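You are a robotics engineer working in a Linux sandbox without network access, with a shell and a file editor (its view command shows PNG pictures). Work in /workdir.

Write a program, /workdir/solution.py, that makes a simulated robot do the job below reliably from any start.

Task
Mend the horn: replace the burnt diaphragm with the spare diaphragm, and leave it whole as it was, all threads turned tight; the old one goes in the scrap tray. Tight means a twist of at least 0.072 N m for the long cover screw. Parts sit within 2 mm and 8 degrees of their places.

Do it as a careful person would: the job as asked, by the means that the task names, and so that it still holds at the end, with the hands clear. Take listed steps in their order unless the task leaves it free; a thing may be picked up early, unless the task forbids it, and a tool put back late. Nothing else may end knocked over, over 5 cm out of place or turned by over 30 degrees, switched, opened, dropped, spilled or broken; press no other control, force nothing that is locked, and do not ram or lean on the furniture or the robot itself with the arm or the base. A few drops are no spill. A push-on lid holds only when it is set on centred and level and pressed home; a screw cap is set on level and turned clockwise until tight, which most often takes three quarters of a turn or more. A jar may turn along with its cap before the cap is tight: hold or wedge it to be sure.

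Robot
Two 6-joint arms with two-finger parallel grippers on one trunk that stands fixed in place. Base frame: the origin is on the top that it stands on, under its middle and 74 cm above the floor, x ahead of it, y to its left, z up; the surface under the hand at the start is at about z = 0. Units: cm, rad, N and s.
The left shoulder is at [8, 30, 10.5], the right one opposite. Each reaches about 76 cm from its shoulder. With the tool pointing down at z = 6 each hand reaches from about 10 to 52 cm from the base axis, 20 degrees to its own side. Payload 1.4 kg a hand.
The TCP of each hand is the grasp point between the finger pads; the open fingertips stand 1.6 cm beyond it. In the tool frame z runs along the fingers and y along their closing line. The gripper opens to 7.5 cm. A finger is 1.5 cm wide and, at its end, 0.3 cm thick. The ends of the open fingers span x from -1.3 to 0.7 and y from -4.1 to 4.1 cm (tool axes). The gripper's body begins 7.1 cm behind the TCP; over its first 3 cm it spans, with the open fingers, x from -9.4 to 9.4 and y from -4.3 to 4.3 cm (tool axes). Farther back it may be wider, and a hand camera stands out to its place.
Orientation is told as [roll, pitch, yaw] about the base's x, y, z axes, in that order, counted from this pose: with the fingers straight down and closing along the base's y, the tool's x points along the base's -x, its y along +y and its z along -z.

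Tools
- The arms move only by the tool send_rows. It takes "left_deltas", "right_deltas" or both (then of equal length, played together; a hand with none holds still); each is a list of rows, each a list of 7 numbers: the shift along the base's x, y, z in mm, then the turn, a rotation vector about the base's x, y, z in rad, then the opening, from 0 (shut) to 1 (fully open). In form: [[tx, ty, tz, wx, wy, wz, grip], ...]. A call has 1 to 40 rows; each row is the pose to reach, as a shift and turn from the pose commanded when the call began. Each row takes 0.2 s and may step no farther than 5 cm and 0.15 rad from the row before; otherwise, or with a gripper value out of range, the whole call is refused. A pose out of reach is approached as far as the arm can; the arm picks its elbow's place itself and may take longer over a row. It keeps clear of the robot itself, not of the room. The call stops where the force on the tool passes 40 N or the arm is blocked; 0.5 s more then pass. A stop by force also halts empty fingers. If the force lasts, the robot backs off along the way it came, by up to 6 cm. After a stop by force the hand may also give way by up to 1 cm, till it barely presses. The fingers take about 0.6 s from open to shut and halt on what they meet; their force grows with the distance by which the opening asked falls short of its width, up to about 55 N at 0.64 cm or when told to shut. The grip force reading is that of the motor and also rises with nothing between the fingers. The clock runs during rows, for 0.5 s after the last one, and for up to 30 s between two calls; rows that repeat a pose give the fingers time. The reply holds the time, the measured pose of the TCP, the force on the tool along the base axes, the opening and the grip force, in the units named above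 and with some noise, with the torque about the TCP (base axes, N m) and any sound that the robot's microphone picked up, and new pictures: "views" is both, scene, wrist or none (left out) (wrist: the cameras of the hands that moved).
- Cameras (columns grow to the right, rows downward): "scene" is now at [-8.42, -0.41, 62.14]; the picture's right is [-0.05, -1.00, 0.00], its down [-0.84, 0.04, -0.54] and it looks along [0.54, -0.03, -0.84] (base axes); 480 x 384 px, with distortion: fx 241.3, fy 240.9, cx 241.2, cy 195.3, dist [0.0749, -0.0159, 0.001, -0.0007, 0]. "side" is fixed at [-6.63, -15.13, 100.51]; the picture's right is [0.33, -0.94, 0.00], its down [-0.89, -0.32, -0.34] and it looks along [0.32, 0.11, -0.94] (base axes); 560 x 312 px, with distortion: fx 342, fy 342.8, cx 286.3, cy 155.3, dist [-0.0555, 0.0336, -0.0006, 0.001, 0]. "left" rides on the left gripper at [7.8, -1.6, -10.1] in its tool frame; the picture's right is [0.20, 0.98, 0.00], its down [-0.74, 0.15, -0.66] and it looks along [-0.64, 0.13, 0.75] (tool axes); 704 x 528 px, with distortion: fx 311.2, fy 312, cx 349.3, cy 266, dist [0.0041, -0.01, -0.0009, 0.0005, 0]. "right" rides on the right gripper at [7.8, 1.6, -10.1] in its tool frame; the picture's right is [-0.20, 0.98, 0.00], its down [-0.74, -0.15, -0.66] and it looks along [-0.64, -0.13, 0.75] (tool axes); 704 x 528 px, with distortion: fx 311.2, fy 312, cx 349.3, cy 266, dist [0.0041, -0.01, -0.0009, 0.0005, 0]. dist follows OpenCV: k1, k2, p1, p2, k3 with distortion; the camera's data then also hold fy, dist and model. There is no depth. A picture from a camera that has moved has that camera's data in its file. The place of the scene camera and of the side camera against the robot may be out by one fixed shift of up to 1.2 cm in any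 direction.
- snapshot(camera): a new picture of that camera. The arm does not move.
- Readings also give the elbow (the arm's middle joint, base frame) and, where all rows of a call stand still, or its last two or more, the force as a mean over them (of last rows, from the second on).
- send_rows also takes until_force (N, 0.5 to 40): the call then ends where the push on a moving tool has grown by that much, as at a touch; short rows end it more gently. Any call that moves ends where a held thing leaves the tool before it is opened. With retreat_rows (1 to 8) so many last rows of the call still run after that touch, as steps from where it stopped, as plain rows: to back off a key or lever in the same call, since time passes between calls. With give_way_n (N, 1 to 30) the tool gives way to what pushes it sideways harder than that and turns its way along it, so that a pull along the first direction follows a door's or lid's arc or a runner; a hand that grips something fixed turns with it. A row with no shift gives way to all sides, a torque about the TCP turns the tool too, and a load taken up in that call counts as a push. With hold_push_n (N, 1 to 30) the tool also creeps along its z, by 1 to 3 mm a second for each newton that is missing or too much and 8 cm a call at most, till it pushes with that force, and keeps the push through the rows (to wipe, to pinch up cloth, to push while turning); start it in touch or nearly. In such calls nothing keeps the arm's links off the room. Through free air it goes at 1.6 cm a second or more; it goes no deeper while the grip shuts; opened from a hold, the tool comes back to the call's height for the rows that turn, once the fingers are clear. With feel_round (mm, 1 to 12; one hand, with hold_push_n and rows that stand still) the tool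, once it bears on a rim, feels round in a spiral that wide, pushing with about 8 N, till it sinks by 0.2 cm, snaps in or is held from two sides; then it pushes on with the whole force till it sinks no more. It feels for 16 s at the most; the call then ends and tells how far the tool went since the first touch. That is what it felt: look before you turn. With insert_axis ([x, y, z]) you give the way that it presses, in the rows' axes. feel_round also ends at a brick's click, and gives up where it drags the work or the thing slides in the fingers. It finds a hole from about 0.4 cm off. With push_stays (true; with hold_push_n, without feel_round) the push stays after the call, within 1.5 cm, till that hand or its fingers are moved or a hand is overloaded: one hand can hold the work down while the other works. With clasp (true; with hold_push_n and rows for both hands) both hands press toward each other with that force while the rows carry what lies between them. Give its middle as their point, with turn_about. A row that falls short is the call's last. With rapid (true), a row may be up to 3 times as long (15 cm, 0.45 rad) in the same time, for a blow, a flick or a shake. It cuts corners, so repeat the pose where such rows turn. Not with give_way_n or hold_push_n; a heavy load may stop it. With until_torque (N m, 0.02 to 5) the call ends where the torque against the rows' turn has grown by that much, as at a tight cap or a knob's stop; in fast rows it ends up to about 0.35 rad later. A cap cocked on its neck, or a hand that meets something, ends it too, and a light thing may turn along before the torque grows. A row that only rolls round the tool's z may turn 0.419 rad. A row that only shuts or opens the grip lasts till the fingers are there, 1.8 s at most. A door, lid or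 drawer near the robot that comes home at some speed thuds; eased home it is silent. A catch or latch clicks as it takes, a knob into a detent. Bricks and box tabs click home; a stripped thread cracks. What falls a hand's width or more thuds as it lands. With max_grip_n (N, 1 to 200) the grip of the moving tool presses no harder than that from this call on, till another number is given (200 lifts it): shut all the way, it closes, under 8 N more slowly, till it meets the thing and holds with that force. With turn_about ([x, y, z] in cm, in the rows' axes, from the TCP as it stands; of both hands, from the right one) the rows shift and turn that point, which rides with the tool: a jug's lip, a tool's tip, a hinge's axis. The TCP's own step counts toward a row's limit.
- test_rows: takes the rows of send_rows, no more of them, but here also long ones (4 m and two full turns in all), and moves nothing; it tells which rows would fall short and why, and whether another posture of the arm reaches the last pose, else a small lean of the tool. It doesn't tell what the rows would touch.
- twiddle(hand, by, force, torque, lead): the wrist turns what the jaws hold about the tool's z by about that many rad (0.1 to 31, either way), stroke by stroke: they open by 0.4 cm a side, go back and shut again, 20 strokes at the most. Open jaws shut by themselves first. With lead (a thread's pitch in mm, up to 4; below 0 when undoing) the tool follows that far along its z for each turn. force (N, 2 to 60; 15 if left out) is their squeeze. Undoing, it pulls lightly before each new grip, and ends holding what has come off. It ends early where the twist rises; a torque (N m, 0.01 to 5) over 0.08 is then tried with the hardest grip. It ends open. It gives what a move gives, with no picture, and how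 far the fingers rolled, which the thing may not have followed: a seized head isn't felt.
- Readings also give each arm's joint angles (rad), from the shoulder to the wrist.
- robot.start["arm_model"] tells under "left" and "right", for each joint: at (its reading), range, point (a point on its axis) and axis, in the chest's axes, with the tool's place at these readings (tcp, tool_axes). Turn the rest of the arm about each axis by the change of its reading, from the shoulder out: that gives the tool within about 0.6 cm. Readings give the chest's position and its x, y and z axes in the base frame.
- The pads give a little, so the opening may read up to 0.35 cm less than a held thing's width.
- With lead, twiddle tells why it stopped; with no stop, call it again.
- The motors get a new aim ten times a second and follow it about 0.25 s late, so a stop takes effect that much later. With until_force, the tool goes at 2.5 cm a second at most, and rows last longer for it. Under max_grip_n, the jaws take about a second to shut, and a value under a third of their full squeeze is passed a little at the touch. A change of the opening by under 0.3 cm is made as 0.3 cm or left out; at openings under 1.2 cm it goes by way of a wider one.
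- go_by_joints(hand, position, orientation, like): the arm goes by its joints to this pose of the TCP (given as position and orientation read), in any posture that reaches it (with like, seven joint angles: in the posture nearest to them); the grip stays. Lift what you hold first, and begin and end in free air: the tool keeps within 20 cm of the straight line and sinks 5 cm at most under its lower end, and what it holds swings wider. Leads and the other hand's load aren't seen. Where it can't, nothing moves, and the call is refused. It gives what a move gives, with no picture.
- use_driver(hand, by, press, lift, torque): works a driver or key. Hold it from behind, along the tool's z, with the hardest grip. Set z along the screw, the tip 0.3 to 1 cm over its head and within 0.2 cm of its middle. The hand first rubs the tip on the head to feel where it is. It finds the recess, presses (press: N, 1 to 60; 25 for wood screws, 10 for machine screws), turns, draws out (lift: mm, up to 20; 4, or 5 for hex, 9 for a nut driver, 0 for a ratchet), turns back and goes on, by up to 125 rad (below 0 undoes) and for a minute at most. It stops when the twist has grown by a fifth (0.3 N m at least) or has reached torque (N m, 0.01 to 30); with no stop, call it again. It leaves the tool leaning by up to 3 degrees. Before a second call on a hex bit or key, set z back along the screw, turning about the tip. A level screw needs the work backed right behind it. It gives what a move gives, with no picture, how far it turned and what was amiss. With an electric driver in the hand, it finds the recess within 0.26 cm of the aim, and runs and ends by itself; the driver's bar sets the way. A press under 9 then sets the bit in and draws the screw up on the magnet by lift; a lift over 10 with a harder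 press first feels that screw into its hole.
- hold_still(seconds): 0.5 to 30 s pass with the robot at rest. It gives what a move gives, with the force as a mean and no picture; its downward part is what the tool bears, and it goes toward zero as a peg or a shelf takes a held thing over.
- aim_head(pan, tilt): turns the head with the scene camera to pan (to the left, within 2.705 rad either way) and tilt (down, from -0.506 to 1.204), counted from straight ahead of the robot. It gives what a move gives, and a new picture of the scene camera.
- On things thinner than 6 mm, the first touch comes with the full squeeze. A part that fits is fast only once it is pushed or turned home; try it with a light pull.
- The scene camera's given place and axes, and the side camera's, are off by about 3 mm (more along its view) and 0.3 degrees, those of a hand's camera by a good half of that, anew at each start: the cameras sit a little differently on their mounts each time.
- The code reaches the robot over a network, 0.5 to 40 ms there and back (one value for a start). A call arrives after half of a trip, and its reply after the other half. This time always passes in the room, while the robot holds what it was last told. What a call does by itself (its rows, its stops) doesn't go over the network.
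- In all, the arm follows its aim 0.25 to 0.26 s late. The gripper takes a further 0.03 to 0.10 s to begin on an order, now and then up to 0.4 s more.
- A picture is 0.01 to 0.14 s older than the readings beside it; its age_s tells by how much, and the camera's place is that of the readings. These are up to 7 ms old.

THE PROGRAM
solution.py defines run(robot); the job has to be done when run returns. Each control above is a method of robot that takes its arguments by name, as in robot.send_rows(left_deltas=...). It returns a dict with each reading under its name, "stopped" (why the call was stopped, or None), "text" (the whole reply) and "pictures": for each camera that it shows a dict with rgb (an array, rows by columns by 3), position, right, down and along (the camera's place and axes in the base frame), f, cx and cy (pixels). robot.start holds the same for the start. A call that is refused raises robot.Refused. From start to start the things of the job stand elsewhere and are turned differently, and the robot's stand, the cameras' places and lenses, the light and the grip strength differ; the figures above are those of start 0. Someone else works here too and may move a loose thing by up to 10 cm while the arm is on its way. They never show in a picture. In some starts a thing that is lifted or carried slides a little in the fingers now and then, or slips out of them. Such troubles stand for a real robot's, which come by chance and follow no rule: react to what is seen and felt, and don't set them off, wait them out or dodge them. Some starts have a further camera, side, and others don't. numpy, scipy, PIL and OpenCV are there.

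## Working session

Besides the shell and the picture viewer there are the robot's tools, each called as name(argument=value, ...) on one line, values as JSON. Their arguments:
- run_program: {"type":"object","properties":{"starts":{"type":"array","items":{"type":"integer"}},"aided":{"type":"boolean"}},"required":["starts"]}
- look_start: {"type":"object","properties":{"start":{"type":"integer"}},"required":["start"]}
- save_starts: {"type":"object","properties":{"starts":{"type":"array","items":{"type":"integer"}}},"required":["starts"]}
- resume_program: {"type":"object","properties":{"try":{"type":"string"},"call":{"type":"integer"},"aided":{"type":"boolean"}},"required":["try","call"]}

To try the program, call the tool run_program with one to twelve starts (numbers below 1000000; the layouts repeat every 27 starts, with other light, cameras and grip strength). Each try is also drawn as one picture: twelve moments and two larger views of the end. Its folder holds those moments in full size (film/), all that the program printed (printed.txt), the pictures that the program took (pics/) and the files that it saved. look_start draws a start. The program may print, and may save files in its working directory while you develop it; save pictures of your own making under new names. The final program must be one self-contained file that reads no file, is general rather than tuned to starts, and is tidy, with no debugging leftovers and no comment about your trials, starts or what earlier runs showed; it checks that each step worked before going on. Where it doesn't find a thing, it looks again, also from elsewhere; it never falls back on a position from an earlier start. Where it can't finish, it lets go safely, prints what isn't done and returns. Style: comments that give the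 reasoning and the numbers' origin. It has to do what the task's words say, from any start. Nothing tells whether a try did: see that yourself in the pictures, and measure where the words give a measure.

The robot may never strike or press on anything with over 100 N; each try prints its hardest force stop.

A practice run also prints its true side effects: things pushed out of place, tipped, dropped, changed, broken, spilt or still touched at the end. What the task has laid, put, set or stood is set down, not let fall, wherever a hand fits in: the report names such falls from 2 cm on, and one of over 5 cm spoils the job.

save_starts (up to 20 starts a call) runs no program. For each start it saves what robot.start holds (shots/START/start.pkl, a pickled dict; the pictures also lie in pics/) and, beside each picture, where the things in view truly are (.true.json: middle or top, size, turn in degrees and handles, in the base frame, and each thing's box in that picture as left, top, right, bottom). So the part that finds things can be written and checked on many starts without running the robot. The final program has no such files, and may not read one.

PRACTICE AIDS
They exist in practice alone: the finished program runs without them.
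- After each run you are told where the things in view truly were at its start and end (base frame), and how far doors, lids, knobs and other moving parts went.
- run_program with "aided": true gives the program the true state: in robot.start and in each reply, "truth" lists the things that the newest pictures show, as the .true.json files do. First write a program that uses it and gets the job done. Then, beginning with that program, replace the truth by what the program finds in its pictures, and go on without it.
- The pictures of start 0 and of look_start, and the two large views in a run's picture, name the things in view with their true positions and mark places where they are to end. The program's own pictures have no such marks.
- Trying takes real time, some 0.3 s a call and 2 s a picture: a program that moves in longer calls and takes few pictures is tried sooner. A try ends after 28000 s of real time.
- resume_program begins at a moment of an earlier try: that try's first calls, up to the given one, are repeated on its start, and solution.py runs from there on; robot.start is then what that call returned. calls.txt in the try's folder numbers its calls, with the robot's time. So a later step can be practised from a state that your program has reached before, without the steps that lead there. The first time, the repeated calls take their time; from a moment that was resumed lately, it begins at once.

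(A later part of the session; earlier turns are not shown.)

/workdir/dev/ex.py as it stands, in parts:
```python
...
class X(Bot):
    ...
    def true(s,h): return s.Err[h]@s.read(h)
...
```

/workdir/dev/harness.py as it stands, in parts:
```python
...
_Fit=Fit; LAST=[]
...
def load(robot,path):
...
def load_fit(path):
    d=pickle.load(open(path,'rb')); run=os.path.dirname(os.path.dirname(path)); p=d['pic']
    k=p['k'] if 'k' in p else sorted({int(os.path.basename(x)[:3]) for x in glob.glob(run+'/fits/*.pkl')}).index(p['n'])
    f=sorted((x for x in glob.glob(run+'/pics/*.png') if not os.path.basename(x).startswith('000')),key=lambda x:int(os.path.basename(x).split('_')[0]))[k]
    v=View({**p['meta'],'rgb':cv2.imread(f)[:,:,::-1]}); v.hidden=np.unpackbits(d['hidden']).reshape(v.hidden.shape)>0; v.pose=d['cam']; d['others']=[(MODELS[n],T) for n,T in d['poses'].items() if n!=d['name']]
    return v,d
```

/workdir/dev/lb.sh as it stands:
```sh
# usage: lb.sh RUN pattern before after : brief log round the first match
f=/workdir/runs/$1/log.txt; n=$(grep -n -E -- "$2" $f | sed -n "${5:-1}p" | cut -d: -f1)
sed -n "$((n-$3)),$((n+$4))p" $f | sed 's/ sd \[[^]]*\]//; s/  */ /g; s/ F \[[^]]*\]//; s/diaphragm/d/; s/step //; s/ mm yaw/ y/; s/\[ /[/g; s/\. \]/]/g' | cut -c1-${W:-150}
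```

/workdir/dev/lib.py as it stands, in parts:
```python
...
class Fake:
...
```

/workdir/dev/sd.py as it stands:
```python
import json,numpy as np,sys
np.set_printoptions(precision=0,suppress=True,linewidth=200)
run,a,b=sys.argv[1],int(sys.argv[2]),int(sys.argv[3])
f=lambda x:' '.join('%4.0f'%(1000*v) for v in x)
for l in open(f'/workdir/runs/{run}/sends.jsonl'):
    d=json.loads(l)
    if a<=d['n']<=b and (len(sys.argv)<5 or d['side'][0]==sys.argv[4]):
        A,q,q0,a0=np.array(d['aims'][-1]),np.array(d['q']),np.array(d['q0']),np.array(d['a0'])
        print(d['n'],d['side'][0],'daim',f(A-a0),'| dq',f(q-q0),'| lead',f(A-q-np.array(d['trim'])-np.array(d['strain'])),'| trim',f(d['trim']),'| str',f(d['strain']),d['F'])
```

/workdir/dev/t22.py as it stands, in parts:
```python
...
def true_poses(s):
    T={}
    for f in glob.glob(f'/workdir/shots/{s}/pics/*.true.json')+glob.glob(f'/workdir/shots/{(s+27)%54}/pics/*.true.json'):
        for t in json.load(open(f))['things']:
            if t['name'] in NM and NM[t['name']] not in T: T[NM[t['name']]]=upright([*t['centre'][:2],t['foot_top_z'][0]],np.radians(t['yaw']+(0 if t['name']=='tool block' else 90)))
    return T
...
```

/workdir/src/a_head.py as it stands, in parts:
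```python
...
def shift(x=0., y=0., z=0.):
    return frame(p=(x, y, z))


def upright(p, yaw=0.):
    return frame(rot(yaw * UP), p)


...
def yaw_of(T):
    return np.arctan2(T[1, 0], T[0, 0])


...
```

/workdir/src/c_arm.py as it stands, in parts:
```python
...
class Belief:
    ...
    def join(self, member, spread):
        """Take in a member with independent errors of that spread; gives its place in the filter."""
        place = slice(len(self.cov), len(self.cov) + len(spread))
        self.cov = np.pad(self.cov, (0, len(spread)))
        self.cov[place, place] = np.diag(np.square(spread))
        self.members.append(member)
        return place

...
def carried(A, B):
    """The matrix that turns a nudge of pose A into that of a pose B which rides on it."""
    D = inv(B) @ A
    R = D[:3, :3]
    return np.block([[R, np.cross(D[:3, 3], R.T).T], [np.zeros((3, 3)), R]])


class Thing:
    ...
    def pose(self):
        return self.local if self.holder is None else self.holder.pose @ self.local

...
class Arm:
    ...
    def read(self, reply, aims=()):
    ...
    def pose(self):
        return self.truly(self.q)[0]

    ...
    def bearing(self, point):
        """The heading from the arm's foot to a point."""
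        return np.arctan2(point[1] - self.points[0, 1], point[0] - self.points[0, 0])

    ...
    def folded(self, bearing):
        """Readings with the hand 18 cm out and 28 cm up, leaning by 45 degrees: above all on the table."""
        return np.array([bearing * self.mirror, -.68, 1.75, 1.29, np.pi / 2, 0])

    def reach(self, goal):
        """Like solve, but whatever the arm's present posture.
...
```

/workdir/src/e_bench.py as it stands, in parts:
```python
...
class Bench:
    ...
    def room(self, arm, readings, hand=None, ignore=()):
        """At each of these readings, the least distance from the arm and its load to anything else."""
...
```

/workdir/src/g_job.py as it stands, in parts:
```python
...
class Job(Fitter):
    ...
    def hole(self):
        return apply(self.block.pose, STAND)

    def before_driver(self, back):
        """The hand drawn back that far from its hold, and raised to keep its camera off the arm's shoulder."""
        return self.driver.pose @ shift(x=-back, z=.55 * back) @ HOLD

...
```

```bash
cd /workdir; python - <<'E'
import glob,json,os
rows=[]
for d in glob.glob('shots/*'):
    T={}
    for f in glob.glob(d+'/pics/*.true.json'):
        j=json.load(open(f)); j=j if isinstance(j,list) else j.get('things',j)
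        for t in j: T[t['name']]=t
    n=int(d.split('/')[1]); g=lambda k:T.get(k,{})
    b,dr=g('tool block'),g('electric cross screwdriver')
    rows.append((n%27,n,b.get('centre'),b.get('yaw'),dr.get('yaw'),g('cross screwdriver').get('yaw'),g('spare diaphragm').get('centre'),g('spare diaphragm').get('yaw')))
for r in sorted(rows): print(*r)
E
```

```text
0 0 [47.6, -44.2, 3.5] -13.0 -13.0 -13.0 [18.2, -11.6, 0.8] 173.0
0 27 [47.6, -44.2, 3.5] -13.0 -13.0 -13.0 [18.2, -11.6, 0.8] 173.0
1 1 [39.5, -38.9, 3.5] -37.0 -37.0 -37.0 [18.3, -1.4, 0.8] -55.0
1 28 [39.5, -38.9, 3.5] -37.0 -37.0 -37.0 [18.3, -1.4, 0.8] -55.0
1 55 [39.6, -38.9, 3.5] -37.0 -66.0 None [18.3, -1.4, 0.8] -55.0
1 82 [39.5, -38.9, 3.5] -37.0 -73.0 -37.0 [18.3, -1.4, 0.8] -55.0
1 109 [39.5, -38.9, 3.5] -37.0 -37.0 -37.0 [18.3, -1.4, 0.8] -55.0
1 136 [39.5, -38.9, 3.5] -37.0 -37.0 -37.0 [18.3, -1.4, 0.8] -55.0
2 2 [45.5, -45.6, 3.5] -13.0 -13.0 -13.0 [28.2, -25.3, 1.4] 131.0
2 29 [45.5, -45.6, 3.5] -13.0 -13.0 -13.0 [28.2, -25.3, 1.4] 131.0
2 56 [45.5, -45.6, 3.5] -13.0 -13.0 -13.0 [28.2, -25.3, 1.4] 131.0
2 83 [45.5, -45.6, 3.5] -13.0 -13.0 -13.0 [28.2, -25.3, 1.4] 131.0
2 110 [45.5, -45.6, 3.5] -13.0 -13.0 -13.0 [28.2, -25.3, 1.4] 131.0
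3 3 [39.7, -44.6, 3.5] 4.0 4.0 4.0 [44.2, -12.4, 0.8] 105.0
3 30 [39.7, -44.6, 3.5] 4.0 4.0 4.0 [44.2, -12.4, 0.8] 105.0
4 4 [38.0, -44.9, 3.5] -4.0 -4.0 -4.0 [14.6, -21.0, 0.8] 101.0
4 31 [38.0, -44.9, 3.5] -4.0 -4.0 -4.0 [14.6, -21.0, 0.8] 101.0
4 58 [38.0, -44.9, 3.5] -4.0 -4.0 -4.0 [14.6, -21.0, 0.8] 101.0
4 85 [38.0, -44.9, 3.5] -4.0 -4.0 -4.0 [14.6, -21.0, 0.8] 101.0
4 112 [38.0, -44.9, 3.5] -4.0 None -4.0 [14.6, -21.0, 0.8] 101.0
5 5 [37.0, -40.3, 3.5] 13.0 13.0 13.0 [40.4, -26.7, 0.8] 146.0
5 32 [37.0, -40.3, 3.5] 13.0 13.0 13.0 [40.4, -26.7, 0.8] 146.0
6 6 [46.6, -34.8, 3.5] 26.0 26.0 26.0 [25.5, -8.3, 0.8] 79.0
6 33 [46.6, -34.8, 3.5] 26.0 26.0 26.0 [25.5, -8.3, 0.8] 79.0
7 7 [48.5, -40.5, 3.5] 1.0 1.0 1.0 [21.9, -14.8, 1.3] -164.0
7 34 [48.5, -40.5, 3.5] 1.0 1.0 1.0 [21.9, -14.8, 1.3] -164.0
8 8 [42.2, -38.6, 3.5] -3.0 -3.0 -3.0 [13.0, -17.1, 0.8] 150.0
8 35 [42.2, -38.6, 3.5] -3.0 -3.0 -3.0 [13.0, -17.1, 0.8] 150.0
9 9 [29.2, -44.6, 3.5] -29.0 None None [40.1, -13.5, 0.8] -74.0
9 36 [29.2, -44.6, 3.5] -29.0 -29.0 -29.0 [40.1, -13.5, 0.8] -74.0
9 63 [29.2, -44.6, 3.5] -29.0 None -29.0 [40.1, -13.5, 0.8] -74.0
9 90 [29.2, -44.6, 3.5] -29.0 None -29.0 [40.1, -13.5, 0.8] -74.0
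9 117 [29.2, -44.6, 3.5] -29.0 None -29.0 [40.1, -13.5, 0.8] -74.0
10 10 [41.7, -38.7, 3.5] 15.0 15.0 15.0 [47.8, -8.3, 0.8] 86.0
10 37 [41.7, -38.7, 3.5] 15.0 15.0 15.0 [47.8, -8.3, 0.8] 86.0
11 11 [44.6, -25.3, 3.5] -12.0 -12.0 -12.0 [20.1, -10.7, 1.6] -167.0
11 38 [44.6, -25.3, 3.5] -12.0 -12.0 -12.0 [20.1, -10.7, 1.6] -167.0
12 12 [41.6, -29.2, 3.5] -19.0 -17.0 -19.0 [15.5, 0.4, 0.8] 167.0
12 39 [41.6, -29.2, 3.5] -19.0 -16.0 -19.0 [15.5, 0.4, 0.8] 167.0
13 13 [40.8, -22.9, 3.5] -31.0 -31.0 -31.0 [44.2, 11.7, 0.8] -68.0
14 14 [42.4, -38.9, 3.5] -24.0 -24.0 -24.0 [34.8, -19.6, 0.8] 153.0
15 15 [35.8, -34.2, 3.5] 7.0 12.0 7.0 [37.9, -20.8, 0.8] -3.0
16 16 [40.8, -46.4, 3.5] 10.0 10.0 10.0 [35.8, -28.8, 0.8] 104.0
17 17 [38.3, -45.7, 3.5] 18.0 18.0 18.0 [37.7, -33.1, 0.8] 106.0
17 44 [38.3, -45.7, 3.5] 18.0 18.0 18.0 [37.7, -33.1, 0.8] 106.0
18 18 [43.3, -39.7, 3.5] -22.0 -22.0 -22.0 [16.3, -18.8, 1.6] -102.0
18 45 [43.3, -39.7, 3.5] -22.0 -22.0 -22.0 [16.3, -18.8, 1.6] -102.0
19 19 [43.5, -46.5, 3.5] 13.0 13.0 13.0 [17.8, -15.3, 0.8] 49.0
19 46 [43.5, -46.5, 3.5] 13.0 13.0 13.0 [17.8, -15.3, 0.8] 49.0
20 20 [36.2, -44.1, 3.5] -29.0 -29.0 -29.0 [28.4, -26.1, 1.6] -121.0
20 47 [36.2, -44.1, 3.5] -29.0 -29.0 -29.0 [28.4, -26.1, 1.6] -121.0
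21 21 [45.4, -34.9, 3.5] -20.0 -20.0 -20.0 [19.5, -12.7, 0.8] -147.0
22 22 [40.6, -44.8, 3.5] -21.0 -21.0 -21.0 [41.1, -32.0, 0.8] 137.0
22 49 [40.6, -44.8, 3.5] -21.0 -21.0 -21.0 [41.1, -32.0, 0.8] 137.0
23 23 [37.6, -41.2, 3.5] -20.0 -20.0 -20.0 [13.4, -6.5, 1.4] 23.0
23 50 [37.6, -41.2, 3.5] -20.0 -20.0 -20.0 [13.4, -6.5, 1.4] 23.0
24 24 [36.0, -48.7, 3.5] -9.0 -9.0 -9.0 [19.6, -21.6, 0.8] -9.0
24 51 [36.0, -48.7, 3.5] -9.0 None -9.0 [19.6, -21.6, 0.8] -9.0
25 25 [41.3, -46.5, 3.5] 24.0 24.0 24.0 [24.2, -13.8, 0.8] 41.0
26 26 [36.8, -40.0, 3.5] 2.0 2.0 2.0 [19.4, -14.2, 0.8] -134.0
```

```bash
cd /workdir; W=230 bash dev/lb.sh 064_start58 "=== STEP 1 " 0 45; python dev/sd.py 064_start58 62 80 r | cut -c1-150
```

```text
=== STEP 1 lay the spare d ready call 16 t 51.0 real 48
[end] -0.8
> inspect(spare d, right, left) #16 t51
 = search(view, spare d) True [13.82 -21.67 0] yaw -170 ERR [-7.8 -6.7 -0] y -1 tilt 0
 . 19 l spare d 0.91/137 [0. 0. -0.2 1.3 0.4 0] ERR [-7.9 -6.5 -0.2] y -1 tilt 0
> park_part(spare d) #19 t64
 = left.grip(6.40) None at [22.17 35.84 27.01] w 6.37 calls 1
 = right.grip(6.40) None at [22.05 -34.92 27.22] w 6.39 calls 1
 = waiting_place(spare d, (right h2.36 t-0.40,right h2.36 t-0.20)) (right h2.36 t-0.40,[8.68 -7.9 0]) 
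 > pick(spare d, right h2.36 t-0.40) #24 t77
 = right.grip(6.40) None at [17.53 -21.45 9.16] w 6.39 calls 1
 . 27 r spare d 0.90/149 [1.6 -12.2 3. -2. -1.3 -0.1] ERR [-12.6 1.2 -0.7] y 0 tilt 0
 . 29 r spare d 0.92/130 [1.8 -1.7 -0.4 -0.4 0.3 -0.3] ERR [-14.6 2.9 -0.4] y -1 tilt 0
 .M 31 r spare d 0.92/115 [19. -3.9 0.1 0. -0.1 -0.2] ERR [-15.9 2.6 -0.1] y -0 tilt 1
 ## 33 right hand out of reach, approached as far as the arm can: row 1 (row 1: the arm would meet the robot's body; short by 0.4 cm and 0.0 rad)
 ## 37 right hand out of reach, approached as far as the arm can: row 1 (row 1: the arm would meet the robot's body; short by 0.4 cm and 0.0 rad)
 ## 41 right hand out of reach, approached as far as the arm can: row 2 (row 2: the arm would meet the robot's body; short by 0.3 cm and 0.0 rad)
 = right.settle([11.71 -20.9 2.47], (0.15,0.15,0.10), 0.03) False at [11.73 -20.71 2.9 ] w 6.37 calls 10
 = right.grip(0) None at [11.25 -21.14 2.75] w 5.11 calls 2
 ## 44 right hand out of reach, approached as far as the arm can: row 2 (row 2: the arm would meet the robot's body; short by 0.9 cm and 0.087 rad)
 = right.dip(3) 2.62 at [11.2 -21.19 2.9 ] w 5.11 calls 1
 X 45 r spare d 0.21/27 [6.2 -2.9 0.4 -0.4 -0.5 -2.7] ERR [-8.3 3.1 0.5] y 9 tilt 4
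 < pick True
 > set_down(right, [8.68 -7.9 0]) #45 t116
 ## 46 right hand out of reach, approached as far as the arm can: row 1 (row 1: the arm would meet the robot's body; short by 0.4 cm and 0.035 rad)
 ## 47 right hand out of reach, approached as far as the arm can: row 1 (row 1: the arm would meet the robot's body; short by 0.4 cm and 0.035 rad)
 ## 48 right hand out of reach, approached as far as the arm can: row 1 (row 1: the arm would meet the robot's body; short by 0.3 cm and 0.035 rad)
FAILED lay the spare d ready GiveUp('the right arm is held up on its way')
['main_', '<lambda>', 'persist', 'make_ready', 'park_part', 'set_down', 'travel']
```

```bash
cd /workdir; W=170 bash dev/lb.sh 064_start56 "slipped" 16 30; ls runs/064_start56/fits | grep cover.pkl | tr '\n' ' '
```

```text
 . 179 l horn 0.99/109 [1. 1. -0.1 -0.1 0. 0.2] ERR [-1.4 0.8 -0.5] y -1 tilt 0
 . 179 l cover 0.87/135 [0.2 0.2 -0.1 -0. 0.1 -0] ERR [-0.8 0.5 -0.1] y -0 tilt 0
 = left.settle([37.28 -9.42 12.24], (0.15,0.15,0.10), 0.03) True at [37.34 -9.37 12.27] w 5.40 calls 2
 = left.grip(0) None at [37.33 -9.43 12.29] w 3.91 calls 2
 = left.dip(1.60) 0.13 at [37.27 -9.37 13.77] w 3.91 calls 3
 . 187 l cover 0.86/131 [0.5 0.7 0.5 0.2 -0.1 0.4] ERR [-1.5 0.1 1.5] y -0 tilt 2
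 . 187 l horn 0.96/102 [0.1 -0.6 1.2 -0.2 -0.1 -0.1] ERR [-1.5 0.9 -0.5] y -1 tilt 0
 = cover_comes_free() True [0.5 0.3 14.2 -0.9 -0.9 0.5]
 = left.dip(3) 0.05 at [37.04 -9.11 16.49] w 3.91 calls 3
 . 191 l cover 0.89/155 [0.2 -0.3 -0.2 -0.2 -0. 0] ERR [-0.8 0.5 0] y 0 tilt 5
 . 191 l horn 0.97/74 [-0.5 -0.2 -0.2 -0. -0. -0] ERR [-1.3 1.1 -0.5] y -1 tilt 0
 < pick True
 > set_down(left, [31.48 35.17 0]) #191 t321
 !! STOPPED 192 send_rows stopped in row 11 (left hand): the held thing left the tool; the commanded pose is now the measured one
 ## 192 heard: thud
 ## 192 stopped in row 11 (left hand): the held thing left the tool; the commanded pose is now the measured one
the cover slipped out of the left hand; looking for it
> recover(cover) #192 t325
 = left.grip(7.50) None at [42.44 11.47 17.18] w 7.49 calls 1
 = left.dip(3) 0.06 at [41.89 11.73 20.04] w 7.49 calls 3
 > inspect(cover, left) #196 t330
 X 198 l cover 0.30/67 [-24.9 -19.9 -1.3 -0.8 7.2 -8.3] ERR [29.6 28.2 -3] y 175 tilt 170
 = search(view, cover) False 
 X 200 l cover 0.22/40 [-12.3 -12.9 -7.7 2. 5.6 -1.3] ERR [29.6 28.2 -3] y 175 tilt 170
 = search(view, cover) False 
 > hunt(cover) #200 t340
 > overview() #200 t340
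 = search(view, cover) False 
 . 205 l horn 0.89/183 [-0.1 6.4 -12.1 1.2 0.6 0.2] 
 = search(view, cover) True [41.83 7.63 0] yaw 29 ERR [12.2 -4.6 -3] y 179 tilt 170
 X 207 l cover 0.41/90 [-4.7 0.2 -2.6 2.1 -0.5 -0.8] ERR [12.2 -4.6 -3] y 179 tilt 170
 = search(view, cover) False 
 X 209 l cover 0.38/76 [-1.2 13.4 -4.2 3.8 0.4 1.1] ERR [12.2 -4.6 -3] y 179 tilt 170
 = search(view, cover) False 
 > hunt(cover) #209 t372
 > overview() #209 t372
 = search(view, cover) False 
 . 213 l horn 0.98/182 [-1.8 -1.6 -0.5 0.1 -0. -0.3] 
 = search(view, cover) False 
 . 215 l horn 0.95/208 [5. 6.8 -4.7 0.3 0.1 0.7] 
 = search(view, cover) False 
 X 217 l horn 0.00/0 [0. 0. 0. 0. 0. 0.] 
 = search(view, cover) False 
 > inspect(horn, left) #217 t397
 . 219 l horn 1.00/211 [-4. -6.9 5.9 -0.7 -0.2 -0.3] ERR [-2.8 -1.4 -0.5] y -1 tilt 0
 X 220 l cover 0.33/46 [0.7 6.3 -11.3 5.4 0.1 -1.9] ERR [-30.1 -182.4 74.9] y 175 tilt 170
 > inspect(horn, left) #220 t406
175_cover.pkl 177_cover.pkl 179_cover.pkl 187_cover.pkl 191_cover.pkl 198_cover.pkl 200_cover.pkl 207_cover.pkl 209_cover.pkl 220_cover.pkl 222_cover.pkl 224_cover.pkl 247_cover.pkl 249_cover.pkl 
```

```bash
cd /workdir; for f in runs/*/log.txt; do n=$(grep -c "slipped out" $f); if [ $n -gt 0 ]; then echo "$f $(grep -B6 'slipped out' $f | grep -E 'STOPPED|slipped' | sed 's/send_rows stopped in//; s/: the held.*//; s/; looking.*//; s/  */ /g' | tr '\n' '|' | cut -c1-200) $(tail -2 $f | grep -E 'DONE|FAILED' | cut -c1-60)"; fi; done; echo; grep -l "=== STEP 9" runs/*/log.txt | wc -l; grep -h "waiting_place(spare" runs/*_start4/log.txt runs/*_start31/log.txt runs/*_start8/log.txt runs/*_start35/log.txt runs/*_start18/log.txt runs/*_start19/log.txt runs/*_start24/log.txt| cut -c1-200; cat dev/dry.py; cat dev/dryall.sh
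```

```text
runs/038_start7/log.txt  !! STOPPED 179 row 8 (left hand)|the ring slipped out of the left hand| FAILED tighten the cover screws GiveUp('screw 1 could not be
runs/054_start8/log.txt  !! STOPPED 288 row 19 (left hand)|the spare diaphragm slipped out of the left hand| FAILED put in the spare diaphragm GiveUp('the spare diaphrag
runs/055_start8/log.txt  !! STOPPED 287 row 19 (left hand)|the spare diaphragm slipped out of the left hand|the spare diaphragm slipped out of the left hand|the spare diaphragm slipped out of the left hand| FAILED put in the spare diaphragm GiveUp('the spare diaphrag
runs/056_start8/log.txt the ring slipped out of the left hand|the ring slipped out of the left hand|the ring slipped out of the right hand|the ring slipped out of the right hand|the cover slipped out of the left hand|the cov FAILED put on the cover GiveUp('the cover could not be moved
runs/057_start24/log.txt  !! STOPPED 242 row 5 (left hand)|the ring slipped out of the left hand| !! STOPPED 277 row 7 (left hand)|the ring slipped out of the left hand| !! STOPPED 330 row 12 (left hand)|the burnt diaphragm s === DONE call 645 t 1063.8 real 1743
runs/057_start25/log.txt  !! STOPPED 304 row 16 (left hand)|the ring slipped out of the left hand| !! STOPPED 369 row 4 (left hand)|the ring slipped out of the left hand| FAILED put in the ring GiveUp('the ring could not be moved')
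runs/062_start7/log.txt  !! STOPPED 178 row 28 (left hand)|the ring slipped out of the left hand| === DONE call 504 t 818.5 real 1535
runs/064_start56/log.txt  !! STOPPED 192 row 11 (left hand)|the cover slipped out of the left hand| FAILED take off the cover GiveUp('the cover is nowhere to be
runs/064_start72/log.txt  !! STOPPED 277 row 7 (left hand)|the ring slipped out of the left hand| !! STOPPED 436 row 8 (left hand)|the cover slipped out of the left hand| === DONE call 617 t 975.3 real 1896

43
 = waiting_place(spare diaphragm, (right h2.36 t-0.40,right h2.36 t-0.20)) (right h2.36 t-0.40,[ 8.67 -7.92  0.  ]) 
  = waiting_place(spare diaphragm, (left h-0.79 t0.60,left h-1.05 t0.60)) (left h-0.79 t0.60,[30.82 37.66  0.  ]) 
 = waiting_place(spare diaphragm, [20]) (right h2.36 t0.30,[ 17.22 -10.46   0.  ]) 
 = waiting_place(spare diaphragm, [22]) (right h2.36 t0.30,[ 17.22 -10.46   0.  ]) 
 = waiting_place(spare diaphragm, [37]) (right h2.09 t0.10,[15.1  -2.76  0.  ]) 
 = waiting_place(spare diaphragm, [56]) (left h-2.36 t0.10,[ 22.66 -12.88   0.  ]) 
 = waiting_place(spare diaphragm, [27]) (right h0.79 t0.30,[ 17.24 -10.46   0.  ]) 
 = waiting_place(spare diaphragm, [27]) (right h0.79 t0.30,[ 17.24 -10.46   0.  ]) 
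# dry run of the planning with ideal joints and perfect sight
import lib
from lib import *
from t22 import true_poses
Arm.PLAY=np.zeros(6); Arm.STIFFNESS=np.ones(6)*1e12
def send(a,aims,**o):
    a.nrows=getattr(a,'nrows',0)+len(aims); a.q=np.array(aims[-1]); a.aim=a.q.copy(); a.reply={'stopped':None,'text':'click'}
    a.width=a.opening*7.5
    if a.opening==0:
        P=apply(a.pose,PINCH)
        for t in JOB.known():
            if t.name in PARTS and np.linalg.norm(P-apply(t.pose,PARTS[t.name].grip*UP))<.2: a.width=PARTS[t.name].width
        if np.linalg.norm(a.pose[:3,3]-apply(JOB.driver.pose,HOLD[:3,3]))<.5: a.width=4.16
    return True
Arm.send=send
Arm.permits=lambda a,goal: np.linalg.norm(goal[:2,3]-a.points[0,:2])>19 or goal[:2,2]@[np.cos(heading_of(goal)),np.sin(heading_of(goal))]<-.25 and heading_of(goal)<0
class Dry(Job):
    def picture(s,arm): return None
    def overview(s):
        for arm in s.arms: s.travel(arm,arm.folded(-.8*arm.mirror))
    def fit(s,*a,**k): return True
    def search(s,v,t):
        if not t.found:
            if t.name not in s.T: return False
            t.put(s.T[t.name],np.zeros(6))
        return True
    def drives_in(s): s.n=getattr(s,'n',0)+1; return s.n>1
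    def run_driver(s,*a): return True
    def on_screw(s,*a): return True
    def pick(s,part,grip):
        arm=grip.arm; P=part.pose@grip.pose; s.notes.append('%s:%s h%.1f t%.1f sp%.1f'%(arm.side[0],part.name[:5],wrap(np.arctan2(-P[0,1],P[1,1])-arm.bearing(P[:3,3])),np.arccos(-P[2,2]),s.space(part,grip,part.pose)) if part.holder is None else '')
        return Job.pick(s,part,grip)
    def set_down(s,arm,place): s.notes.append('>(%.0f,%.0f)'%tuple(place[:2,3])); return Job.set_down(s,arm,place)
    def viewpoints(s,arm,thing):
        v=list(itertools.islice(Job.viewpoints(s,arm,thing),2))
        if len(v)<2: s.notes.append('[%d views %s %s]'%(len(v),arm.side[0],thing.name))
        return v
    def way(s,arm,stop):
        try: return Job.way(s,arm,stop)
        except GiveUp:
            if os.environ.get('DBG'):
                print('from',arm.q,arm.pose[:3,3],'to',stop,arm.truly(stop)[0][:3,3])
                for q in np.linspace(arm.q,stop,12):
                    sp=arm.spheres(q,arm.hand()); g={f'fix{k}':f.distance(sp[:,:3])-sp[:,3] for k,f in enumerate(FIXTURES)}
                    for t in s.known(arm.held): g[t.name]=np.min([x.distance(apply(inv(t.pose),sp[:,:3])) for x in t.solids],0)-sp[:,3]
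                    g['table']=sp[:,2]-sp[:,3]
                    n=min(g,key=lambda n:g[n].min()); print(s.room(arm,[q]),n,g[n].min().round(1),g[n].argmin(),len(sp),sp[g[n].argmin()])
            raise
    def watchpoints(s,k):
        v=Job.watchpoints(s,k)
        if len(v)<2: s.notes.append('[%d watch %d]'%(len(v),k))
        return v
lib.table_end=lambda v: JOB.T["horn"][1,3]+61.5
for s in map(int,sys.argv[1:]):
    st=pickle.load(open(f'/workdir/shots/{s}/start.pkl','rb')); JOB=j=Dry(Fake(st)); j.T=true_poses(s); j.notes=[]; t0=time.time()
    if 'bottle' not in j.T: j.T['bottle']=j.T['horn']@shift(-14.5,-28)
    for name,step in j.steps():
        try: step()
        except GiveUp as e:
            import traceback
            j.notes.append('FAIL %s: %s %s'%(name,e,[f.name for f in traceback.extract_tb(e.__traceback__)][1:])); break
    print(s,'%.0fs rows %d'%(time.time()-t0,j.left.nrows+j.right.nrows),' '.join(n for n in j.notes if n),flush=True)
cd /workdir/dev; (timeout 550 python dry.py $(seq 0 13) > /tmp/d1.txt 2>&1 &  timeout 550 python dry.py $(seq 14 26) > /tmp/d2.txt 2>&1; wait); cat /tmp/d1.txt /tmp/d2.txt | cut -c1-420grep: runs/*_start31/log.txt: No such file or directory
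grep: runs/*_start35/log.txt: No such file or directory
```

```bash
cd /workdir; cp -r src src_bak6; cd dev; cat lib.py | head -40; cat > t80.py <<'E'
from harness import *
from harness import _Fit
S=[10,10,10,57,57,57]
for f in sorted(glob.glob('/workdir/runs/0[56]*/log.txt')):
    import re
    for m in re.finditer(r'\.M (\d+) r driver',open(f).read()):
        try: v,d=load_fit(os.path.dirname(f)+'/fits/%03d_driver.pkl'%int(m.group(1)))
        except Exception as e: print(f,e); continue
        D=d['doubt']+np.diag(SLIP**2)
        a=_Fit(v,DRIVER,d['guess'],D,d['others']); b=_Fit(v,DRIVER,d['guess'],D,d['others'],start=a.pose)
        P=inv(d['mount'])@shift(*PINCH); C=carried(P,d['guess']); D2=d['doubt']+C*np.array([.5,.03,.7,.01,.08,.01])**2@C.T
        c=_Fit(v,DRIVER,d['guess'],D2,d['others'])
        print(f.split('/')[3],m.group(1),*['| %.2f/%d %s'%(x.share,x.count,(gap(d['guess'],x.pose)*S).round(1)) for x in (a,b,c)], (gap(P,c.pose@inv(d['guess'])@P)*S).round(1))
E
python t80.py | sed 's/  */ /g'
```

```text
import sys,glob,pickle,time,os,json
sys.path.insert(0,'/workdir/dev')
for _f in sorted(glob.glob('/workdir/src/[a-h]_*.py')): exec(compile(open(_f).read(),_f,'exec'))
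np.set_printoptions(suppress=True,precision=2,linewidth=190)
def draw(v,Fs,sc=2,pad=25,flip=True):
    im=cv2.resize(np.clip(v.rgb[:,:,::-1]*np.where(v.hidden,.7,1.25)[...,None],0,255).astype(np.uint8),None,fx=sc,fy=sc,interpolation=cv2.INTER_CUBIC)
    al=[]
    for F in (Fs if isinstance(Fs,list) else [Fs]):
        if not hasattr(F,'points'): continue
        uv=v.pixel(apply(F.pose,F.points)); al.append(uv)
        for p,g in zip(uv,F.good): cv2.circle(im,tuple(np.round(((p+.5)*sc-.5)*16).astype(int)),14,(0,255,0) if g else (0,0,255),-1,cv2.LINE_AA,4)
    if al:
        uv=np.vstack(al); lo=np.maximum((uv.min(0)-pad)*sc,0).astype(int); hi=((uv.max(0)+pad)*sc).astype(int)
        if (hi>lo+4).all() and lo[0]<im.shape[1] and lo[1]<im.shape[0]: im=im[lo[1]:hi[1],lo[0]:hi[0]]
    return np.ascontiguousarray(im[::-1,::-1] if flip else im)
def sheet(ims,path,cols=4,size=480,labels=None):
    rows=(len(ims)+cols-1)//cols; M=np.zeros((rows*size,cols*size,3),np.uint8)
    for k,i in enumerate(ims):
        s=size/max(i.shape[:2]); i=cv2.resize(i,None,fx=s,fy=s,interpolation=cv2.INTER_AREA if s<1 else cv2.INTER_CUBIC)[:size,:size].copy()
        if labels: cv2.putText(i,str(labels[k]),(3,14),0,.5,(0,255,255),1)
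        M[k//cols*size:k//cols*size+i.shape[0],k%cols*size:k%cols*size+i.shape[1]]=i
    cv2.imwrite(path,M)
def cov(t,r): return np.diag(np.r_[[t]*3,[r]*3]**2)
def calib(V,Ts,fn,p0,sig,rounds=5,others=None,doubts=None):
    """bundle adjust model parameters; Ts = first guesses of the model in each camera"""
    from scipy.spatial import cKDTree
    names=list(p0); p=dict(p0); G=list(Ts); others=others or [()]*len(V); doubts=doubts or [cov(.5,.05)]*len(V)
    for it in range(rounds):
        F=[Fit(v,fn(p),g,d,o,start=None if it==0 else T) for v,T,g,o,d in zip(V,Ts,G,others,doubts)]; Ts=[f.pose for f in F]
        s=np.array([sig.get(n,sig['*']) for n in names]); H=np.diag(1/s**2); b=np.array([p0[n]-p[n] for n in names])/s**2
        for v,T,g,o,d in zip(V,Ts,G,others,doubts):
            E=Edges(v,fn(p),T,o)
            if len(E.points)<12: continue
            reach=[7,5,4,3,2.5,2.5,2.5,2.5][min(it,7)]
            aims,tr=match(v,E.pixels,E.normals,E.weights,reach,E.shiny); px,J=pixel_slopes(v,T,E.points,E.normals); r=((aims-px)*E.normals).sum(1)
            w=tr/(1+(3*r/reach)**2)**2/.5**2; A=[]
            base=np.vstack([x.outline(inv(T)[:3,3]) for x in fn(p)])
            for n in names:
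                q=dict(p); q[n]+=.01; rows=np.vstack([x.outline(inv(T)[:3,3]) for x in fn(q)])
                if len(rows)!=len(base): q[n]-=.02; rows=np.vstack([x.outline(inv(T)[:3,3]) for x in fn(q)])
053_start11 485 | 0.91/108 [ 7.4 -0. -4.1 0.1 -2.7 -0.2] | 0.91/108 [ 7.4 -0. -4.1 0.1 -2.7 -0.2] | 1.00/111 [12.6 -0.6 -3.3 -0.1 -4.7 -0.4] [ 2. -0.4 1.4 0.4 -4.7 0.1]
054_start12 440 | 0.87/105 [ 5.9 -0. -5.6 -0.1 -2. 0.3] | 0.87/105 [ 5.8 -0. -5.6 -0.1 -2. 0.3] | 0.94/112 [13.8 -0.6 -4.5 -0.2 -4.9 -0.2] [ 2.8 -0.1 2.7 0.3 -4.9 -0.1]
054_start12 553 | 0.89/111 [ 7.5 0. -3.7 0. -2.1 0.1] | 0.89/111 [ 7.5 0. -3.7 0. -2.2 0.1] | 0.98/124 [15.3 -0.9 -2.5 -0.2 -5.2 -0.3] [ 0.8 -0.2 1.9 0.4 -5.2 -0. ]
057_start24 508 | 0.96/105 [ 7.7 -0.4 -2.8 -0.1 -2.7 0.8] | 0.96/105 [ 7.7 -0.4 -2.8 -0.1 -2.7 0.8] | 0.97/106 [ 8.6 -0.5 -2.7 -0.1 -3.1 0.5] [ 1.5 -0.1 1.5 -0.3 -3.1 -0.4]
062_start7 483 | 0.98/118 [ 9.7 -0.6 -4.5 -0.2 -3.7 -0.7] | 0.98/118 [ 9.7 -0.6 -4.5 -0.2 -3.7 -0.7] | 0.98/119 [10.7 -0.7 -4.4 -0.3 -4.1 -0.5] [ 3.1 -0.1 1.9 0.6 -4.1 0.1]
064_start63 522 | 0.83/103 [ 7. 1.4 -8.1 0.4 -1.6 1.3] | 0.83/103 [ 7. 1.4 -8.1 0.4 -1.6 1.3] | 0.99/126 [20.9 0.1 -5.5 0. -7.4 0.1] [ 3.3 0.1 3.6 -0.1 -7.4 -0.1]
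064_start72 599 | 0.95/115 [ 5.7 0.3 -3.7 0.1 -2.2 -0.4] | 0.95/116 [ 5.8 0.3 -3.7 0.1 -2.2 -0.4] | 0.99/120 [ 8.6 -0. -3.3 0. -3.3 -0.5] [ 2.2 -0.1 1.4 0.4 -3.3 0.3]
```

```bash
cd /workdir/dev; cat > t81.py <<'E'
import lib
from lib import *
from t22 import true_poses
for s in (1,9,11,12,13,15,20,24,7):
    st=pickle.load(open(f'/workdir/shots/{s}/start.pkl','rb')); j=Job(Fake(st)); T=true_poses(s)
    for n,P in T.items():
        if n in j.things: j.things[n].put(P,np.zeros(6))
    a=j.right; j.left.q=j.left.folded(.3); o=''
    for t in range(-90,91,10):
        j.driver.put(upright(STAND,np.radians(t)),np.zeros(6),j.block)
        qs=[a.reach(j.before_driver(b)) for b in (7,3.5,0)]
        o+=' '+(''.join('x' if q is None else '.' for q in qs) if any(q is None for q in qs) else '%3.0f'%j.room(a,qs,ignore=[j.driver]).min())
    print('%2d %4.0f'%(s,np.degrees(yaw_of(j.block.pose)-a.bearing(j.hole()))),o)
print('       ',' '.join('%3d'%t for t in range(-90,91,10)))
E
python t81.py; cat ed.py
```

```text
 1  -25  xxx xxx xxx xxx xx. x..   3   4   5   6   5   4   3   3   2   2   2   2 x..
 9    4  xxx xxx xx. xx. x.. x..   3   3   1   0   1   2   3 x.. x.. xx. xxx xxx xxx
11  -21  xxx xxx xxx xxx xx. x..   3   4   5   6   5   4   3   3   2   2   2   2 xx.
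12  -23  xxx xxx xxx xxx xx. x..   3   4   5   6   5   4   3   3   2   2   2 x.. xx.
13  -47  xxx xxx xxx xxx xxx xxx xxx xx. x..   6   5   4   3   3   2   2   2   2   2
15   17  xxx xx. x..   2   2   3   3   2   2   2   4   4 x.. x.. xx. xxx xxx xxx xxx
20   -5  xxx xxx xx. xx. x..   3   3   4   5   4   3   4   3   3   2 x.. xx. xxx xxx
24   26  x..   2   2   2   2   3   3   4   5   5   5   4   3 x.. xx. xxx xxx xxx xxx
 7   16  xx. x..   2   2   2   3   3   4   5   6   5   4   3   3 x.. xxx xxx xxx xxx
        -90 -80 -70 -60 -50 -40 -30 -20 -10   0  10  20  30  40  50  60  70  80  90
def sub(f,a,b,n=1):
    f='/workdir/src/'+{'a':'a_head','b':'b_vision','c':'c_arm','d':'d_models','e':'e_bench','f':'f_parts','g':'g_job','h':'h_run'}[f]+'.py'
    s=open(f).read(); assert s.count(a)>=1,(f,a); assert n==0 or s.count(a)==1,('many',a); open(f,'w').write(s.replace(a,b))
```

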